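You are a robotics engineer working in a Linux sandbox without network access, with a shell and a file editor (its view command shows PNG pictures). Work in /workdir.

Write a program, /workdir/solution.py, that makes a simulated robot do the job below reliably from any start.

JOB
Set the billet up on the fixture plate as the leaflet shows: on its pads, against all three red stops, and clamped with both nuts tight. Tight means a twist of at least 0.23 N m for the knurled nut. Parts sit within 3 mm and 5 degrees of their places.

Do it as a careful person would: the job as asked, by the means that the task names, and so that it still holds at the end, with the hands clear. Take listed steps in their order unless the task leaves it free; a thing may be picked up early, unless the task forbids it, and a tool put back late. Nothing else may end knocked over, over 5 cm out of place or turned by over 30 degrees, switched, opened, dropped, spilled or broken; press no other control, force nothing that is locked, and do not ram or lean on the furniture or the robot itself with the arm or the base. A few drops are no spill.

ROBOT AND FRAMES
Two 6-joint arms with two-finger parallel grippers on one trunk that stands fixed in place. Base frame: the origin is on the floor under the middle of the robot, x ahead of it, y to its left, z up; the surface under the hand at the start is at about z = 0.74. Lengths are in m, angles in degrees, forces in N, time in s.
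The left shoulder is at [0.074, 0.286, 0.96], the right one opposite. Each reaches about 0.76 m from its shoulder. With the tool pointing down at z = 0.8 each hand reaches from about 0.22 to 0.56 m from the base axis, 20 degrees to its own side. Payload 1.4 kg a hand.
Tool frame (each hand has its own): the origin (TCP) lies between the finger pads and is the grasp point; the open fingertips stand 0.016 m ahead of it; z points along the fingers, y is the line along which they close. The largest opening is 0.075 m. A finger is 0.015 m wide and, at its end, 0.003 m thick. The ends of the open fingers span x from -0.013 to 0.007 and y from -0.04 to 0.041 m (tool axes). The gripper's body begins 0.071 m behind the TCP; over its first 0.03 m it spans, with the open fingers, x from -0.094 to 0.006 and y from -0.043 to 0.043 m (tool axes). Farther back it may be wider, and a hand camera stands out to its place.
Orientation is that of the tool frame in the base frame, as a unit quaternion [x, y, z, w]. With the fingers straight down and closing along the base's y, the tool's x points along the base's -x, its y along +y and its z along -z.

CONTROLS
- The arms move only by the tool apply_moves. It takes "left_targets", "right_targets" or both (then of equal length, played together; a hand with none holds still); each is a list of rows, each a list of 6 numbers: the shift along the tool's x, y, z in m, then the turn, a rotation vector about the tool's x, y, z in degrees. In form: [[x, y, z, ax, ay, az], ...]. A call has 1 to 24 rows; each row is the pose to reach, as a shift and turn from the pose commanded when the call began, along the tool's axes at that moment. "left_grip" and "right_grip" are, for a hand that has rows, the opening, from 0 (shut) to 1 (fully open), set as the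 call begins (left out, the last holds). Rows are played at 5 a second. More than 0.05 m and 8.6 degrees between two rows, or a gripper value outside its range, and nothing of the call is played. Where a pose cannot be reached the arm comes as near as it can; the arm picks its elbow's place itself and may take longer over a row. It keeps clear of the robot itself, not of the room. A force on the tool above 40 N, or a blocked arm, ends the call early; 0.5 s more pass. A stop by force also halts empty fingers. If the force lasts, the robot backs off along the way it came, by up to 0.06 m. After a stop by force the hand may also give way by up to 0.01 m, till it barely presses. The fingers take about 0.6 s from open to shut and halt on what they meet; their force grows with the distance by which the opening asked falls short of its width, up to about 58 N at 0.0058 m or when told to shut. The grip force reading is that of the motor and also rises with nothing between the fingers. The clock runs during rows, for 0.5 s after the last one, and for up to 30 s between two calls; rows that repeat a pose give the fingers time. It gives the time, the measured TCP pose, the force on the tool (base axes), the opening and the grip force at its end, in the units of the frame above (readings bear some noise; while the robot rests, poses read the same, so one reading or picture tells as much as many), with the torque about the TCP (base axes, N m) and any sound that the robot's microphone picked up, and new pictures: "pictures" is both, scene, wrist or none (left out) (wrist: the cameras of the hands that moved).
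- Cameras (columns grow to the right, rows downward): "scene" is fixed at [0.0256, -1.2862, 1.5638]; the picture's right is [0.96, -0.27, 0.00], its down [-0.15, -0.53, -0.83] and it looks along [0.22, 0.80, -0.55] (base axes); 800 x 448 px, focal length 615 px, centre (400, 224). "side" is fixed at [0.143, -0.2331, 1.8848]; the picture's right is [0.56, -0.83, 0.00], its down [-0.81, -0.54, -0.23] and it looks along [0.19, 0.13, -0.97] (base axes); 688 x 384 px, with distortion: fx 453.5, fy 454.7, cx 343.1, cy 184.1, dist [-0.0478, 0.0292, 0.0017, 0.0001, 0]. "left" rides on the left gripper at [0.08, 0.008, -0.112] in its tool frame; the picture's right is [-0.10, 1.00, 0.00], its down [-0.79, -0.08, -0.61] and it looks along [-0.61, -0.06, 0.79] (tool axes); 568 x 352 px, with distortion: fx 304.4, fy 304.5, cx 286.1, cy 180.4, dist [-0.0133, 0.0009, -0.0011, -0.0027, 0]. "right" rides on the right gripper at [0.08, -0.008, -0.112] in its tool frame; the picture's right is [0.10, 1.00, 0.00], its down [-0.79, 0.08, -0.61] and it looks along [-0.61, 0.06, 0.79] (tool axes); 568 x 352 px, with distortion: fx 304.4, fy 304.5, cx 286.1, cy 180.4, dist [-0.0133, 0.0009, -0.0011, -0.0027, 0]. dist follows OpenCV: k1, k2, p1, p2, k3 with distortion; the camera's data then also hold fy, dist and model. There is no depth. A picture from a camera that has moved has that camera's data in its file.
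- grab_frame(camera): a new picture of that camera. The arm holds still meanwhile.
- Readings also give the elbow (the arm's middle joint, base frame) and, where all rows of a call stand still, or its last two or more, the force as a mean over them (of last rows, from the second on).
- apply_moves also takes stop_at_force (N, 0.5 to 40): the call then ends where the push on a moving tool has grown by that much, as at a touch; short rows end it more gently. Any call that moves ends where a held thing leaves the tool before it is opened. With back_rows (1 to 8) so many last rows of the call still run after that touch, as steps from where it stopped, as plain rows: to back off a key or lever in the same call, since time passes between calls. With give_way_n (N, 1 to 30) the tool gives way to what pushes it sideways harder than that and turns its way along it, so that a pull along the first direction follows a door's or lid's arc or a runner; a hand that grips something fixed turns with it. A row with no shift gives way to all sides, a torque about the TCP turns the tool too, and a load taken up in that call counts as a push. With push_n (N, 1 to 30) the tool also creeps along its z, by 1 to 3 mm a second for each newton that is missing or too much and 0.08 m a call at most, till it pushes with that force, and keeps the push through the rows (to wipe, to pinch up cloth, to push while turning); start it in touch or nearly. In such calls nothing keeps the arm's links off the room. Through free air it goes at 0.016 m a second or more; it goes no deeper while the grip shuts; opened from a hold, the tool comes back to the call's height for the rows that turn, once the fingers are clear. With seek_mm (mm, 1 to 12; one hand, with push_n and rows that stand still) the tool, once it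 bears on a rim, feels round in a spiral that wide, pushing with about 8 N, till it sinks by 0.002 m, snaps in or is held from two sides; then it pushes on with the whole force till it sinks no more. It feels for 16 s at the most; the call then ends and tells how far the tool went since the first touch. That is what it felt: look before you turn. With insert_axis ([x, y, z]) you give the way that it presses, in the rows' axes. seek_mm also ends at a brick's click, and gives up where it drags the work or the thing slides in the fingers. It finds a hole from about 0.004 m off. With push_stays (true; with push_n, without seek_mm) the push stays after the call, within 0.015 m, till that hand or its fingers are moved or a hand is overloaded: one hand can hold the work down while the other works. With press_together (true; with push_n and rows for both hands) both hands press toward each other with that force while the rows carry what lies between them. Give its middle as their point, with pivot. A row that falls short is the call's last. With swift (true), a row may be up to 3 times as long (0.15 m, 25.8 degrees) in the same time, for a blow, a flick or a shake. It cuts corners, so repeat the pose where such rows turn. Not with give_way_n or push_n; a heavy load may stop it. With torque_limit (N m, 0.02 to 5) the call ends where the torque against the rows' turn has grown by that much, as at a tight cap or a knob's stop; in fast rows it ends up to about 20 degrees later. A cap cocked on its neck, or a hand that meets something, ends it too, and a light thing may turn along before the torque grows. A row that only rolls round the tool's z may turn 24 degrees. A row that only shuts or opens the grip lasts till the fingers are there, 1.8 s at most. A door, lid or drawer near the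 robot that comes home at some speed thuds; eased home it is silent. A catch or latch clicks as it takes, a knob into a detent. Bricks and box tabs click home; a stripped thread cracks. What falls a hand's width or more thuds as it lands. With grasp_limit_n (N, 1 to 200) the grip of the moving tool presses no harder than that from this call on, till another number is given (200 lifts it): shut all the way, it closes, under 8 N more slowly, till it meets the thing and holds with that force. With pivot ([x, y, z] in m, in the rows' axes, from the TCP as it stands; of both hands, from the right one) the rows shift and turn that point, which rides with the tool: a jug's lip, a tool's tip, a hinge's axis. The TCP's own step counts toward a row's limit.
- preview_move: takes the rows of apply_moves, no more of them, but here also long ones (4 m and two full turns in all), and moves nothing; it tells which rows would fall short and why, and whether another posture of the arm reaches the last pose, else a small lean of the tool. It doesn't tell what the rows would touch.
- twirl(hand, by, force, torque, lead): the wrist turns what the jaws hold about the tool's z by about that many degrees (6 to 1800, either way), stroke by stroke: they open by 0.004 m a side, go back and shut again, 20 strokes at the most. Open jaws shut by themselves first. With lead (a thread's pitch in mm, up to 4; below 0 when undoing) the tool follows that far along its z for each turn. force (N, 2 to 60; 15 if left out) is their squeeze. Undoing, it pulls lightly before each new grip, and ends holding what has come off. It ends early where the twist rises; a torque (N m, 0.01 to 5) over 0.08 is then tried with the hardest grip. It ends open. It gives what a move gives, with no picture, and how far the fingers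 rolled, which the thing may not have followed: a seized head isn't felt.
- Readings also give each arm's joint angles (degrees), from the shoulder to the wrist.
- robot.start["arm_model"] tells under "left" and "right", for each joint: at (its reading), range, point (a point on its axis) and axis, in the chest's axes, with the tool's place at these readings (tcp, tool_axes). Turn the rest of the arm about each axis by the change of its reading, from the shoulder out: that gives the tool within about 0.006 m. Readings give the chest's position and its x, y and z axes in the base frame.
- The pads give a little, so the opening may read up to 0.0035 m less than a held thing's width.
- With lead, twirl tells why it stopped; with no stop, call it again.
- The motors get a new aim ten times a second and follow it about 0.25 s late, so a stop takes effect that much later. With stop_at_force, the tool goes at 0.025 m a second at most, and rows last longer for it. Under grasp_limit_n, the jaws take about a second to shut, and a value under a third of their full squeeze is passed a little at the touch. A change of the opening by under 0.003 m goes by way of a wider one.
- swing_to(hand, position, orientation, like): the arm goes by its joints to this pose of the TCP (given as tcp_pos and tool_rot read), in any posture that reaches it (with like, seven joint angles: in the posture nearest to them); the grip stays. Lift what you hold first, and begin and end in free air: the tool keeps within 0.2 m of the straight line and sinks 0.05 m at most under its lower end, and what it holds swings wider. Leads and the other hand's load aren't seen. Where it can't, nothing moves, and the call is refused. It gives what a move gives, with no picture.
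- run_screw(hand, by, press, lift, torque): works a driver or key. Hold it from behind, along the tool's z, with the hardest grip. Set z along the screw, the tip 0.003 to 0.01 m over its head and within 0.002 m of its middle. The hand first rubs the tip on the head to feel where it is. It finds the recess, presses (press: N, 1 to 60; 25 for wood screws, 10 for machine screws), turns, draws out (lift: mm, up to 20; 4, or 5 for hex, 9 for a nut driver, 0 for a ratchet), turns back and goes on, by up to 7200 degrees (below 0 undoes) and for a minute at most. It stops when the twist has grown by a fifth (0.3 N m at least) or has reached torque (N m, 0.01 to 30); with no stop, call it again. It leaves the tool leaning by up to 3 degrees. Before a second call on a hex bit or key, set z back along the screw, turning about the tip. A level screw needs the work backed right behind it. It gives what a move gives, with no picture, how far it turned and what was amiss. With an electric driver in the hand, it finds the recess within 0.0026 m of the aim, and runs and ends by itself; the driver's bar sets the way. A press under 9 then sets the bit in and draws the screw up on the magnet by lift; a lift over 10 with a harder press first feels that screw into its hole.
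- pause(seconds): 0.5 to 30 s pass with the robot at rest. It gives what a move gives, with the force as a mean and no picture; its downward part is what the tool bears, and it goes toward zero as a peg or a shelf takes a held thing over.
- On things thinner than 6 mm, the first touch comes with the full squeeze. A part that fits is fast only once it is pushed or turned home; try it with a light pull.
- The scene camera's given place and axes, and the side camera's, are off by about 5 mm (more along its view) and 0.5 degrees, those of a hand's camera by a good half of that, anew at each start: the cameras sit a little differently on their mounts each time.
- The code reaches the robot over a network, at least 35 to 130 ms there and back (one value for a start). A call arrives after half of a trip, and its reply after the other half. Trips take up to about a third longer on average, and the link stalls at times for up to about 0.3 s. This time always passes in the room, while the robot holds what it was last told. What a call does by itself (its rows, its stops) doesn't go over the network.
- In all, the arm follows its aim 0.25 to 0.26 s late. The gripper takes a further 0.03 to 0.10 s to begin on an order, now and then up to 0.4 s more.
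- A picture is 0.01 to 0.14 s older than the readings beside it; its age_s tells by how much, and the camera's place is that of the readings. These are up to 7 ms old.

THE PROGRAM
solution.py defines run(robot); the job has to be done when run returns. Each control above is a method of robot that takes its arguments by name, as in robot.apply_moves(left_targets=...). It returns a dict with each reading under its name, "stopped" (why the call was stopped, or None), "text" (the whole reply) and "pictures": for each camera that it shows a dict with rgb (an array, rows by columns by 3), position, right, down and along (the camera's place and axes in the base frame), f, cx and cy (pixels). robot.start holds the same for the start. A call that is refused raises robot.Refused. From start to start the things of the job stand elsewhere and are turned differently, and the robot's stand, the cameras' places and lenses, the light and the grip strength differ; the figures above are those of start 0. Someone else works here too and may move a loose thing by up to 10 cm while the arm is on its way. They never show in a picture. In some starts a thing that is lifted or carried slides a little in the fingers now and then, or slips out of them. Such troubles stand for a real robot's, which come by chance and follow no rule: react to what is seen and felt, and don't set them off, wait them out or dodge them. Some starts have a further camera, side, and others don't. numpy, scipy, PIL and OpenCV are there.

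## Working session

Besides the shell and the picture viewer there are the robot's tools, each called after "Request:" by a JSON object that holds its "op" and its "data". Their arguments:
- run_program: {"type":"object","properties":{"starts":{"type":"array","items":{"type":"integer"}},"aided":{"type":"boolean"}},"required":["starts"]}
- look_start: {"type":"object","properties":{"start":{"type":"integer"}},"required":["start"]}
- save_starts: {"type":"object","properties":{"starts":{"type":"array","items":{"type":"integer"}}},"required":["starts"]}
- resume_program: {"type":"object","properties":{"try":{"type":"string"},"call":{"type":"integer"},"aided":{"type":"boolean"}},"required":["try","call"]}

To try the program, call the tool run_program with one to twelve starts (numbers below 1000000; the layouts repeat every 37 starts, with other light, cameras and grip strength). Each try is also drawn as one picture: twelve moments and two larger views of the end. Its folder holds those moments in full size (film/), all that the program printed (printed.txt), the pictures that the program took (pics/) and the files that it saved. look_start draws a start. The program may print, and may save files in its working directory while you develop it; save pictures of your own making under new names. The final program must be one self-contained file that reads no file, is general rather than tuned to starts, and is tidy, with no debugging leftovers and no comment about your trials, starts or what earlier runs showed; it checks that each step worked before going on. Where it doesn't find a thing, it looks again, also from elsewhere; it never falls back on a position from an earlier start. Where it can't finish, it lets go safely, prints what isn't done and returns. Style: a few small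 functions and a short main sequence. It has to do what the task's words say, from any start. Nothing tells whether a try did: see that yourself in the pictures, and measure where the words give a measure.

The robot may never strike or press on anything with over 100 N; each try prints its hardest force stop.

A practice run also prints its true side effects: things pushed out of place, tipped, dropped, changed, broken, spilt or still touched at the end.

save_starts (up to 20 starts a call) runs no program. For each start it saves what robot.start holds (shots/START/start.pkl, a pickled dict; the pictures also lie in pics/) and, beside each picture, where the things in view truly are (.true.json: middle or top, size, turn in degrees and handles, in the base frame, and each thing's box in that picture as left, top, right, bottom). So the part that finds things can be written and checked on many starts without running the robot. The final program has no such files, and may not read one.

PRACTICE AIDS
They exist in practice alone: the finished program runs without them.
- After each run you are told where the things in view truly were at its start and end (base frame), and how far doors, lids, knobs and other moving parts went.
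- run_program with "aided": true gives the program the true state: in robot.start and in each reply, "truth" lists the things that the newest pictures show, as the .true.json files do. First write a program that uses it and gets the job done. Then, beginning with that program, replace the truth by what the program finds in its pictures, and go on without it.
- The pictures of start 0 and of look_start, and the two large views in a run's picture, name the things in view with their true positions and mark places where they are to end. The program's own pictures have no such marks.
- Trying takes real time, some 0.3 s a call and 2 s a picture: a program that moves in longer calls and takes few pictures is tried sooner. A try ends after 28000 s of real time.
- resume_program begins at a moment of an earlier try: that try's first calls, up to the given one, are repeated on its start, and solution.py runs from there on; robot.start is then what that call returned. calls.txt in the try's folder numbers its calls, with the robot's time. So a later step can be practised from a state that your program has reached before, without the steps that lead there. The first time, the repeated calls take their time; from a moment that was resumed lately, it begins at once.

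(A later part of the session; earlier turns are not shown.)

View /workdir/tmp/a.png

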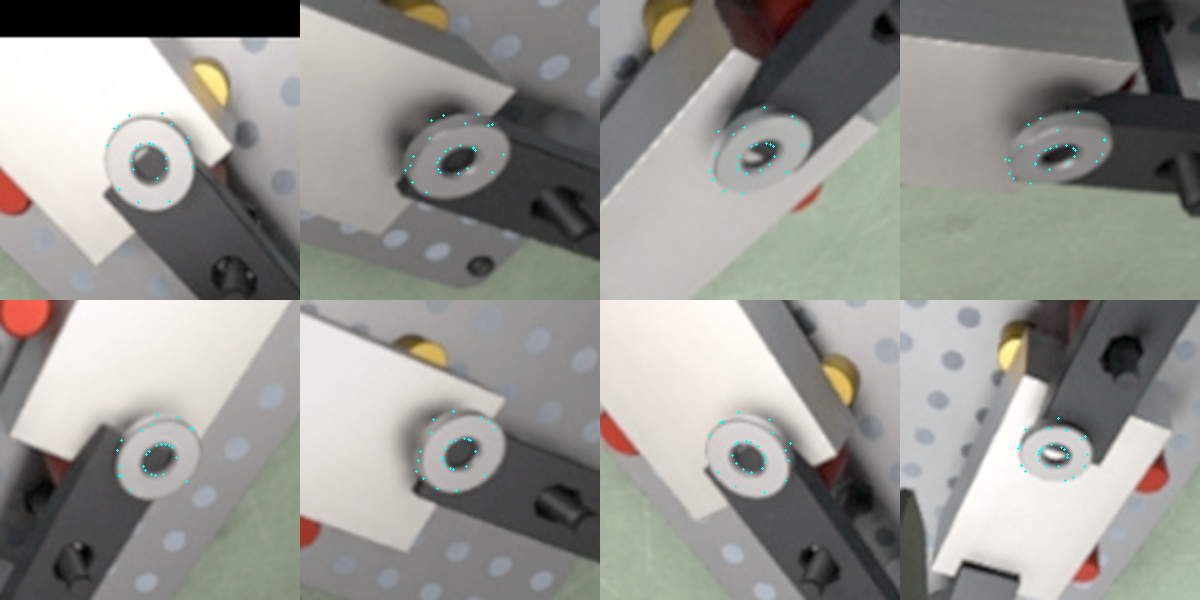

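```bash
cd /workdir && ls src && wc -l src/* && cat mk.py final.py st.sh
```

```text
a_geom.py
b_view.py
c_arm.py
d_shapes.py
e_fit.py
f_parts.py
g_find.py
h_plan.py
i_bench.py
j_move.py
k_do.py
w_run.py
x_basic.py
x_dev.py
x_exp.py
  101 src/a_geom.py
  121 src/b_view.py
  225 src/c_arm.py
   67 src/d_shapes.py
   93 src/e_fit.py
   55 src/f_parts.py
  126 src/g_find.py
  216 src/h_plan.py
  122 src/i_bench.py
  138 src/j_move.py
  294 src/k_do.py
   24 src/w_run.py
   37 src/x_basic.py
   41 src/x_dev.py
   63 src/x_exp.py
 1723 total
import sys,base64,glob
src=''.join(open(f).read() for f in sorted(glob.glob('src/[a-w]_*.py')))+open('src/x_dev.py').read()
if len(sys.argv)>2: src+='\nBLOB=%r\n'%base64.b64encode(open(sys.argv[2],'rb').read())
open('solution.py','w').write(src+'\n'+open(sys.argv[1]).read())
exec(compile(open('solution.py').read(),'solution.py','exec'),{})
import glob,re
src=''.join(open(f).read() for f in sorted(glob.glob('src/[a-w]_*.py')))
src=''.join(l for l in src.splitlines(True) if not re.match(r'\s*(note|log|checkpoint)\(',l))
open('solution.py','w').write(src)
exec(compile(src,'solution.py','exec'),{})
print(src.count('\n'),'lines')
# usage: st.sh RUNPREFIX : odd events per start
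for d in runs/$1_*; do echo "== $d $(tail -1 $d/printed.txt | cut -c1-80)"; grep -E "TROUBLE|CALL|search|END|confirm False|insert .* \[.* .* (1[0-9]|2[0-9]|[7-9])\.[0-9]?\] \[|plan .*\]\]$" $d/notes.txt | grep -vE "torque grew|hardest at [0-9]+ N$" | cut -c1-${2:-150} | head -${3:-25}; done
```

```bash
cd /workdir && cat src/a_geom.py src/b_view.py src/c_arm.py
```

```text
import contextlib
import functools
import itertools

import cv2
import numpy as np
from scipy.linalg import null_space
from scipy.optimize import least_squares
from scipy.spatial import ConvexHull
from scipy.spatial.transform import Rotation

# ---------------------------------------------------------------- geometry

UP = np.array([0.0, 0.0, 1.0])


def turn(axis, degrees):
    """Rotation matrix about the x, y or z axis."""
    c, s = np.cos(np.radians(degrees)), np.sin(np.radians(degrees))
    i, j = {"x": (1, 2), "y": (2, 0), "z": (0, 1)}[axis]
    m = np.eye(3)
    m[i, i], m[i, j], m[j, i], m[j, j] = c, -s, s, c
    return m


def pose(position=(0, 0, 0), rotation=np.eye(3)):
    m = np.eye(4)
    m[:3, :3], m[:3, 3] = rotation, position
    return m


def twist(v):
    """Pose from a shift (m) and a rotation vector (degrees)."""
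    return pose(v[:3], cv2.Rodrigues(np.radians(v[3:6]))[0])


def untwist(m):
    return np.r_[m[:3, 3], Rotation.from_matrix(m[:3, :3]).as_rotvec(degrees=True)]


def inv(m):
    return pose(-m[:3, :3].T @ m[:3, 3], m[:3, :3].T)


def apply(m, points):
    return np.asarray(points, float) @ m[:3, :3].T + m[:3, 3]


def raised(m, height):
    return pose(UP * height) @ m


def heading(v):
    return np.degrees(np.arctan2(v[1], v[0]))


def wrap(degrees):
    return (degrees + 180) % 360 - 180


def ramp(value, zero, one):
    return np.clip((value - zero) / (one - zero), 0, 1)


def pointing(yaw, pitch=0.0, roll=0.0):
    """Tool axes: fingers down, the camera facing `yaw`, the fingertips swung ahead by `pitch`."""
    return turn("z", yaw) @ turn("x", roll) @ turn("y", 180 - pitch)


# ---------------------------------------------------------------- arm kinematics

UPPER_ARM, FOREARM, ELBOW_BEND = 0.264, np.hypot(0.245, 0.06), np.degrees(np.arctan2(0.06, 0.245))
WRIST, HAND = 0.0736, np.array([0.044, 0.0, 0.1665])
JOINT_LOW = np.array([-140, -80, 29, -85, -85, -114])
JOINT_HIGH = np.array([140, 115, 165, 86, 85, 114])
INWARD = 83  # degrees that an arm may swing toward the other before it meets the trunk


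def forward(base, q):
    """Tool pose at the joint angles q."""
    slope = np.radians([q[1], q[1] + q[2] - ELBOW_BEND, q[1] + q[2] + q[3]])
    links = np.array([UPPER_ARM, FOREARM, WRIST])
    wrist = base + turn("z", q[0]) @ [0.02 + links @ np.sin(slope), 0, links @ np.cos(slope)]
    axes = turn("z", q[0]) @ turn("y", q[1] + q[2] + q[3]) @ turn("x", q[4]) @ turn("z", q[5])
    return pose(wrist + axes @ HAND, axes)


def inverse(base, tool):
    """Joint angles for a tool pose; the elbow's angle falls under its range when out of reach."""
    wrist = tool[:3, 3] - tool[:3, :3] @ HAND - base
    swing = heading(wrist)
    axes = turn("z", -swing) @ tool[:3, :3]
    slope = np.arctan2(axes[0, 2], axes[2, 2]) % (2 * np.pi)
    out = np.hypot(*wrist[:2]) - 0.02 - WRIST * np.sin(slope)
    up = wrist[2] - WRIST * np.cos(slope)
    cosine = (out**2 + up**2 - UPPER_ARM**2 - FOREARM**2) / (2 * UPPER_ARM * FOREARM)
    bend = np.arccos(np.clip(cosine, -1, 1))
    lift = np.degrees(np.arctan2(out, up) - np.arctan2(FOREARM * np.sin(bend), UPPER_ARM + FOREARM * np.cos(bend)))
    elbow = np.degrees(bend) + ELBOW_BEND - 1000 * max(cosine - 1, 0)
    return np.array([swing, lift, elbow, np.degrees(slope) - lift - elbow,
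                     -np.degrees(np.arcsin(axes[1, 2])), heading(axes[1, 1::-1])])


# ---------------------------------------------------------------- pictures and the plate

TABLE, PLATE_TOP, PITCH = 0.74, 0.765, 0.02
PAD_HOLES = [(0.0, -0.04), (0.02, 0.04), (-0.02, 0.04)]
STOP_HOLES = [(0.04, -0.04), (0.04, 0.02), (0.0, 0.06)]
HEEL_HOLES = [(0.0, -0.12), (0.0, 0.12)]
STUDS = [(0.0, 0.08), (0.0, -0.08)]  # the first is clamped first: it has two pads under it
BOLTS = list(itertools.product((-0.06, 0.06), (-0.14, 0.14)))
GRID = [(round(i * PITCH, 2), round(j * PITCH, 2)) for i in range(-3, 4) for j in range(-7, 8)]
PLUGS = np.array([p for p in GRID if p not in PAD_HOLES + STOP_HOLES + HEEL_HOLES + STUDS + BOLTS])


def blur(image, sigma):
    return cv2.GaussianBlur(image, (0, 0), sigma)


def tones(rgb):
    """How light, how green and how warm each pixel is."""
    red, green, blue = cv2.split(np.log(rgb.astype(np.float32) + 12))
    return (red + green + blue) / 3, green - (red + blue) / 2, red - blue


class View:
    """One undistorted picture with the pose of its camera."""

    def __init__(self, picture):
        self.lens = np.array([[picture["f"], 0, picture["cx"]], [0, picture.get("fy", picture["f"]), picture["cy"]], [0, 0, 1.0]])
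        self.rgb = cv2.undistort(np.ascontiguousarray(picture["rgb"]), self.lens, np.array(picture.get("dist", np.zeros(5)), float))
        axes = Rotation.from_matrix(np.transpose([picture["right"], picture["down"], picture["along"]]))
        self.pose = pose(picture["position"], axes.as_matrix())

    @property
    def eye(self):
        return self.pose[:3, 3]

    def slopes(self):
        """How light and colour change along the picture's columns and rows."""
        image = blur(self.rgb.astype(np.float32) + 12, 0.8)
        around = blur(image, 2.5)
        mixes = np.float32([[1 / 3, 1 / 3, 1 / 3], [-1.25, 2.5, -1.25], [1.5, 0, -1.5]])
        return [cv2.Sobel(image, -1, *axis, scale=1 / 8) / around @ mixes.T for axis in ((1, 0), (0, 1))]

    def project(self, points, camera=None):
        local = apply(inv(self.pose if camera is None else camera), points) @ self.lens.T
        return local[..., :2] / np.maximum(local[..., 2:], 1e-3)

    def at_height(self, pixels, z):
        """Where the rays through these pixels meet the level z."""
        rays = np.insert(np.asarray(pixels, float), 2, 1, axis=-1) @ np.linalg.inv(self.lens).T @ self.pose[:3, :3].T
        return self.pose[:3, 3] + rays * (z - self.pose[2, 3]) / np.minimum(rays[..., 2:], -1e-3)

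    def flat(self, image, frame, half, step, camera=None):
        """The image as it lies on the x-y plane of `frame`; NaN where the camera does not see it."""
        m = inv(self.pose if camera is None else camera) @ frame
        warp = self.lens @ m[:3, [1, 0, 3]] @ [[step, 0, -half[1]], [0, step, -half[0]], [0, 0, 1]]
        rows, columns = (round(2 * h / step) + 1 for h in half)
        out = cv2.warpPerspective(image, warp, (columns, rows), flags=cv2.INTER_LINEAR | cv2.WARP_INVERSE_MAP, borderValue=np.nan)
        out[warp[2, 0] * np.arange(columns) + warp[2, 1] * np.arange(rows)[:, None] + warp[2, 2] < 0.01] = np.nan
        return out


def guess_plate(view):
    """Rough pose of the plate from its pattern of plugs and rings, and how well that matched."""
    step, centre, half = 0.002, np.array([0.42, -0.05, PLATE_TOP]), np.array([0.26, 0.36])
    warm = np.nan_to_num(view.flat(tones(view.rgb)[2], pose(centre), half, step))
    warm = np.clip(blur(warm, 1.5) - blur(warm, 5), -0.1, 0.3)
    found = []
    for yaw in range(-24, 25, 3):
        pattern = np.zeros((121, 181), np.float32)
        for points, value, radius in ((PLUGS, -0.15, 2), (PAD_HOLES + STOP_HOLES, 1, 4)):
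            for x, y in np.array(points) @ turn("z", yaw)[:2, :2].T / step:
                cv2.circle(pattern, (round(y) + 90, round(x) + 60), radius, value, -1)
        match = cv2.filter2D(warm, -1, blur(pattern, 1.5) - blur(pattern, 5))
        spot = np.array(np.unravel_index(match.argmax(), match.shape)) * step - half
        found.append((match.max(), pose(centre + [*spot, 0], turn("z", yaw))))
    return max(found, key=lambda f: f[0])


def find_plugs(view, plate, camera, search):
    """The blue plugs seen within `search` of where they are expected: their places and pixels."""
    step, half = 0.0005, np.array([0.08, 0.16])
    cold = -view.flat(tones(view.rgb)[2], plate, half, step, camera)
    radius = np.hypot(*np.mgrid[-16:17, -16:17]) * step
    disc, area = np.clip((0.00475 - radius) / step, 0, 1), 1.0 * (radius < 0.008)
    rim = area * (radius > 0.005)
    hidden = cv2.filter2D(np.isnan(cold).astype(np.float32), -1, area) > 0.5
    cold = blur(np.nan_to_num(cold), 1.5)
    match = cv2.filter2D(cold, -1, disc / disc.sum() - rim / rim.sum())
    mean, square = (cv2.filter2D(c, -1, area / area.sum()) for c in (cold, cold**2))
    clean = ~hidden & (match > 0.03) & (match**2 > 2.5 * (square - mean**2))
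    n, places, seen = round(search / step), [], []
    for plug in PLUGS:
        i, j = np.round((plug + half) / step).astype(int)
        window = match[i - n:i + n + 1, j - n:j + n + 1]
        a, b = np.unravel_index(window.argmax(), window.shape)
        if 0 < a < 2 * n and 0 < b < 2 * n and clean[i + a - n, j + b - n]:
            peak = [(s[0] - s[2]) / (2 * (s[0] - 2 * s[1] + s[2]) - 1e-9) for s in (window[a - 1:a + 2, b], window[a, b - 1:b + 2])]
            places.append([*plug, 0])
            seen.append([*(plug + (np.array([a, b]) - n + peak) * step), 0])
    places, seen = (apply(plate, np.reshape(p, (-1, 3))) for p in (places, seen))
    return places, view.project(seen, camera)


def sight_plate(view, plate, searches=(0.006, 0.003), doubt=(0.003, 0.5)):
    """The camera's pose as the plate's plugs tell it, and their number; (None, 0) with too few."""
    pivot = pose([0, 0, 0.14])
    camera = lambda v: view.pose @ pivot @ twist(v) @ inv(pivot)
    change, scale = np.zeros(6), np.repeat(doubt, 3)
    for search in searches:
        places, pixels = find_plugs(view, plate, camera(change), search)
        if len(places) < 6:
            return None, 0
        for noise in (1.5, 0.3):
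            fit = least_squares(lambda v: np.r_[(view.project(places, camera(v)) - pixels).ravel() / noise, v / scale],
                                change, loss="cauchy", x_scale=scale, ftol=1e-4)
            change = fit.x
    good = np.sum(np.hypot(*fit.fun[:-6].reshape(-1, 2).T) < 2.5)
    return (camera(change), good) if good >= max(6, 0.7 * len(places)) else (None, 0)


# ---------------------------------------------------------------- one arm

FULL_OPENING = 0.075
BACKLASH = np.array([0.13, 0.02, 0.01, 0.02, 0.06, 0.07])
# An arm's model: the joints' offsets (6) and sag (4), the camera's shift and turn (6), the base's shift and tilt (5).
MODEL_GUESS = np.r_[0, 0.7, 0, 0, 0, 0, 0.37, 0.05, 1.0, -0.6, np.zeros(6), 0, 0, 0, 0, -1.1]
MODEL_DOUBT = np.r_[[0.6] * 3, [3.0] * 3, 0.1, [0.2] * 3, [0.004] * 3, [0.4] * 3, [0.006] * 3, 0.2, 0.4]
FINGERTIPS = np.array([[0.0057, -0.0387, 0.0153], [0.0057, 0.0387, 0.0153]])


class Trouble(Exception):
    """A step did not work."""


def joint_errors(q, model):
    """How far the joints truly stand from their readings: fixed offsets, and sag under the arm's weight."""
    loads = np.sin(np.radians([q[1], q[1] + q[2] - ELBOW_BEND, q[1] + q[2] + q[3], q[4]]))
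    return model[:6] + np.r_[0, model[6:10] * loads, 0]


class Arm:
    """An arm with its hand and camera. Poses are true ones: `model` leads from the readings to them."""

    def __init__(self, robot, side):
        self.robot, self.side = robot, side
        self.base = np.array([0.06, 0.3 if side == "left" else -0.3, 0.96])
        self.adopt(MODEL_GUESS)
        self.sightings, self.tips, self.failures = [], None, []
        self.q, self.lag, self.bias = np.zeros(6), np.zeros(6), np.zeros(6)
        self.update(robot.start)
        self.aim, self.home = self.read, self.polar(-35, 0.25, 1.0, 10)
        self.parked, self.astray = False, True
        self.mount = inv(self.read) @ View(robot.start["pictures"][side]).pose

    def adopt(self, model):
        self.model, self.unfoot = model, inv(self.footing(model))

    def update(self, reply):
        self.reply = reply
        self.read = pose(self.reading("tcp_pos"), Rotation.from_quat(self.reading("tool_rot")).as_matrix())
        q = inverse(self.base, self.read)
        self.q, self.lag = q, np.clip(self.lag + q - self.q, -BACKLASH, BACKLASH)
        return reply

    def reading(self, name):
        return self.reply[f"{self.side}_{name}"]

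    def polar(self, inward, radius, height, pitch):
        """A pose of the tool at this angle toward the robot's middle and this distance from the arm's base."""
        yaw = -inward * np.sign(self.base[1])
        return pose(self.base * [1, 1, 0] + turn("z", yaw) @ [radius, 0, height], pointing(yaw, pitch))

    def footing(self, model):
        return pose(self.base) @ twist(np.r_[model[16:], 0]) @ pose(-self.base)

    def tool_at(self, q, model):
        return self.footing(model) @ forward(self.base, q + joint_errors(q, model))

    def mount_of(self, model):
        return pose(model[10:13]) @ self.mount @ twist(np.r_[0, 0, 0, model[13:16]])

    @property
    def tool(self):
        return self.tool_at(self.q - self.lag, self.model)

    def joints(self, tool):
        """The readings at which the tool is at this pose."""
        q = inverse(self.base, self.unfoot @ tool)
        return q - joint_errors(q - joint_errors(q, self.model), self.model)

    def room(self, tool):
        """Degrees by which the tightest joint is within its range at this pose."""
        q = self.joints(tool)
        return min(np.min(q - JOINT_LOW), np.min(JOINT_HIGH - q), INWARD + q[0] * np.sign(self.base[1]))

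    def failed_at(self, tool):
        """How often a step went wrong with the tool at about this pose, or over it."""
        return sum(np.linalg.norm((tool - other)[:2, 3]) < 0.02 and np.sum(tool[:3, :3] * other[:3, :3]) > 2.85 for other in self.failures)

    def play(self, path, opening=None, **options):
        """Runs through these joint angles in one call; tells whether it got to the end."""
        aims = [forward(self.base, q + self.bias) for q in path]
        options[f"{self.side}_targets"] = [untwist(inv(self.aim) @ aim).tolist() for aim in aims]
        if opening is not None:
            options[f"{self.side}_grip"] = min(opening / FULL_OPENING, 1.0)
        try:
            reply = self.update(self.robot.apply_moves(**options))
        except self.robot.Refused as refusal:
            raise Trouble(f"a move was refused: {refusal}") from refusal
        arrived = not reply["stopped"] and "out of reach" not in reply["text"]
        self.aim, self.astray = (aims[-1], self.astray) if arrived else (self.read, True)
        return arrived

    def regain_aim(self):
        """After a stop the commanded pose is known only roughly: this sets it anew, in free air."""
        if self.astray:
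            with contextlib.suppress(self.robot.Refused):
                self.update(self.robot.swing_to(hand=self.side, position=self.aim[:3, 3].tolist(), like=self.reading("joint angles"),
                                              orientation=Rotation.from_matrix(self.aim[:3, :3]).as_quat().tolist()))
                self.astray = bool(self.reply["stopped"])
                return not self.astray
        return True

    @property
    def goal(self):
        """The joint angles that were last asked for."""
        return inverse(self.base, self.aim) - self.bias

    @property
    def target(self):
        return self.tool_at(self.goal, self.model)

    def glide(self, tools, step=0.035, **options):
        """Passes through these poses at an even pace of `step` a row."""
        path = np.array([self.goal] + [self.joints(tool) for tool in tools])
        tools = [forward(self.base, q) for q in path]
        moves = np.array([untwist(inv(a) @ b) for a, b in zip(tools, tools[1:])])
        way = np.r_[0, np.cumsum(np.maximum(np.linalg.norm(moves[:, :3], axis=1) / step, np.linalg.norm(moves[:, 3:], axis=1) / 6))]
        marks = np.linspace(0, way[-1], int(way[-1]) + 2)[1:]
        rows = np.transpose([np.interp(marks, way, joint) for joint in path.T])
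        return all(self.play(rows[i:i + 24], **options) for i in range(0, len(rows), 24))

    def within_reach(self, tool):
        """The same place, with the fingers swung outward as far as the joints' ranges demand."""
        outward = turn("z", heading(tool[:3, 3] - self.base))
        for lean in range(0, 60):
            leaning = pose(tool[:3, 3], outward @ turn("y", -lean) @ outward.T @ tool[:3, :3])
            if self.room(leaning) > 0:
                return leaning
        return tool

    def line(self, tool, step=0.01, **options):
        """Moves the tool straight to a pose."""
        start = self.target
        way = untwist(inv(start) @ tool)
        return self.glide([self.within_reach(start @ twist(way * k)) for k in np.linspace(0, 1, 7)[1:]], step, **options)

    def arc(self, start, end):
        """The poses between two others as the joints turn evenly, never under the lower of the two."""
        first, last, floor = self.joints(start), self.joints(end), min(start[2, 3], end[2, 3])
        tools = [self.tool_at(q, self.model) for q in np.linspace(first, last, int(np.abs(last - first).max() / 4) + 2)]
        return [self.within_reach(raised(tool, max(floor - tool[2, 3], 0))) for tool in tools[1:]]

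    def swing(self, tool):
        return self.glide(self.arc(self.target, self.within_reach(tool)))

    def settle(self, tool, tolerance=0.0008, tries=6):
        """Lowers the tool to a pose, anew and with a better aim until the soft joints have come there."""
        for attempt in range(tries):
            if attempt:
                self.bias = np.clip(self.bias + 0.7 * (self.joints(tool) - self.q + self.lag), -2, 2)
            self.glide([self.within_reach(raised(tool, 0.009)), tool], 0.0025)
            miss = (self.tool - tool)[:3, 3]
            if self.reply["stopped"] or miss[2] > 0.006 and self.reading("contact_force")[2] > 8:
                raise Trouble(f"the {self.side} hand met something on its way down")
            if np.linalg.norm(miss * [1, 1, 0.6]) < tolerance:
                return

    def grip(self, opening, **options):
        self.play([self.goal] * 3, opening, **options)

    def holds(self, width):
        return -0.0045 < self.reading("opening") - width < 0.002 + width / 12 and self.reading("grip_force") > 5

    def look(self):
        self.play([self.goal], pictures="wrist")
        view = View(self.reply["pictures"][self.side])
        view.arm, view.q, view.opening = self, self.q - self.lag, self.reading("opening")
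        return self.locate(view)

    def locate(self, view):
        view.tool = self.tool_at(view.q, self.model)
        view.pose = view.tool @ self.mount_of(self.model)
        return view

    def sight(self, views, plates, searches, doubt):
        """Keeps for calibrating the views that show the plate well near its given poses; tells whether they are enough."""
        sightings = []
        for view, plate in zip(views, plates):
            camera, plugs = sight_plate(view, plate, searches, doubt)
            if plugs >= 20:
                sightings.append((view, inv(plate) @ camera))
        if len(sightings) >= 3:
            self.sightings = sightings
        return len(sightings) >= 3


# ---------------------------------------------------------------- calibration on the plate

def find_fingertips(views, mount):
    """Pixels of the two open fingertips: all else differs from view to view."""
    image = np.percentile([view.rgb.mean(axis=2) for view in views], 70, axis=0).astype(np.float32)
    tips = []
    for tip in FINGERTIPS:
        end, root = views[0].project([tip, tip + [0, 0.003 * np.sign(tip[1]), -0.036]], mount)
        corner = np.round(end).astype(int) - 24
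        window = cv2.resize(image[corner[1]:corner[1] + 48, corner[0]:corner[0] + 48], None, fx=4, fy=4, interpolation=cv2.INTER_CUBIC)
        dark = (np.argwhere(window < np.mean(np.percentile(window, [5, 70])))[:, ::-1] + 0.5) / 4 - 0.5 + corner
        reach = dark @ (end - root) / np.linalg.norm(end - root)
        tips.append(dark[reach > reach.max() - 2].mean(axis=0))
    return np.array(tips)


def calibrate(arms, plate):
    """Fits both arms' models and the plate's pose to the sightings; gives that pose."""
    pivot, noise = pose([0, 0, 0.14]), np.repeat([0.0008, 0.15], 3)
    plate_at = lambda x: pose([x[0], x[1], PLATE_TOP], turn("z", x[2]))

    def misfit(x):
        parts = []
        for arm, model in zip(arms, x[3:].reshape(2, -1)):
            mount = arm.mount_of(model)
            parts += [untwist(inv(plate_at(x) @ seen @ pivot) @ arm.tool_at(view.q, model) @ mount @ pivot) / noise
                      for view, seen in arm.sightings]
            parts += [(arm.sightings[0][0].project(FINGERTIPS, mount) - arm.tips).ravel() / 0.7, (model - MODEL_GUESS) / MODEL_DOUBT]
        return np.concatenate(parts)

    x = np.r_[plate[:2, 3], heading(plate[:, 0]), MODEL_GUESS, MODEL_GUESS]
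    for scale in (20, 2):
        x = least_squares(misfit, x, x_scale=np.r_[0.01, 0.01, 2, MODEL_DOUBT, MODEL_DOUBT], loss="soft_l1", f_scale=scale, ftol=1e-3).x
    for arm, model in zip(arms, x[3:].reshape(2, -1)):
        arm.adopt(model)
    return plate_at(x)
```

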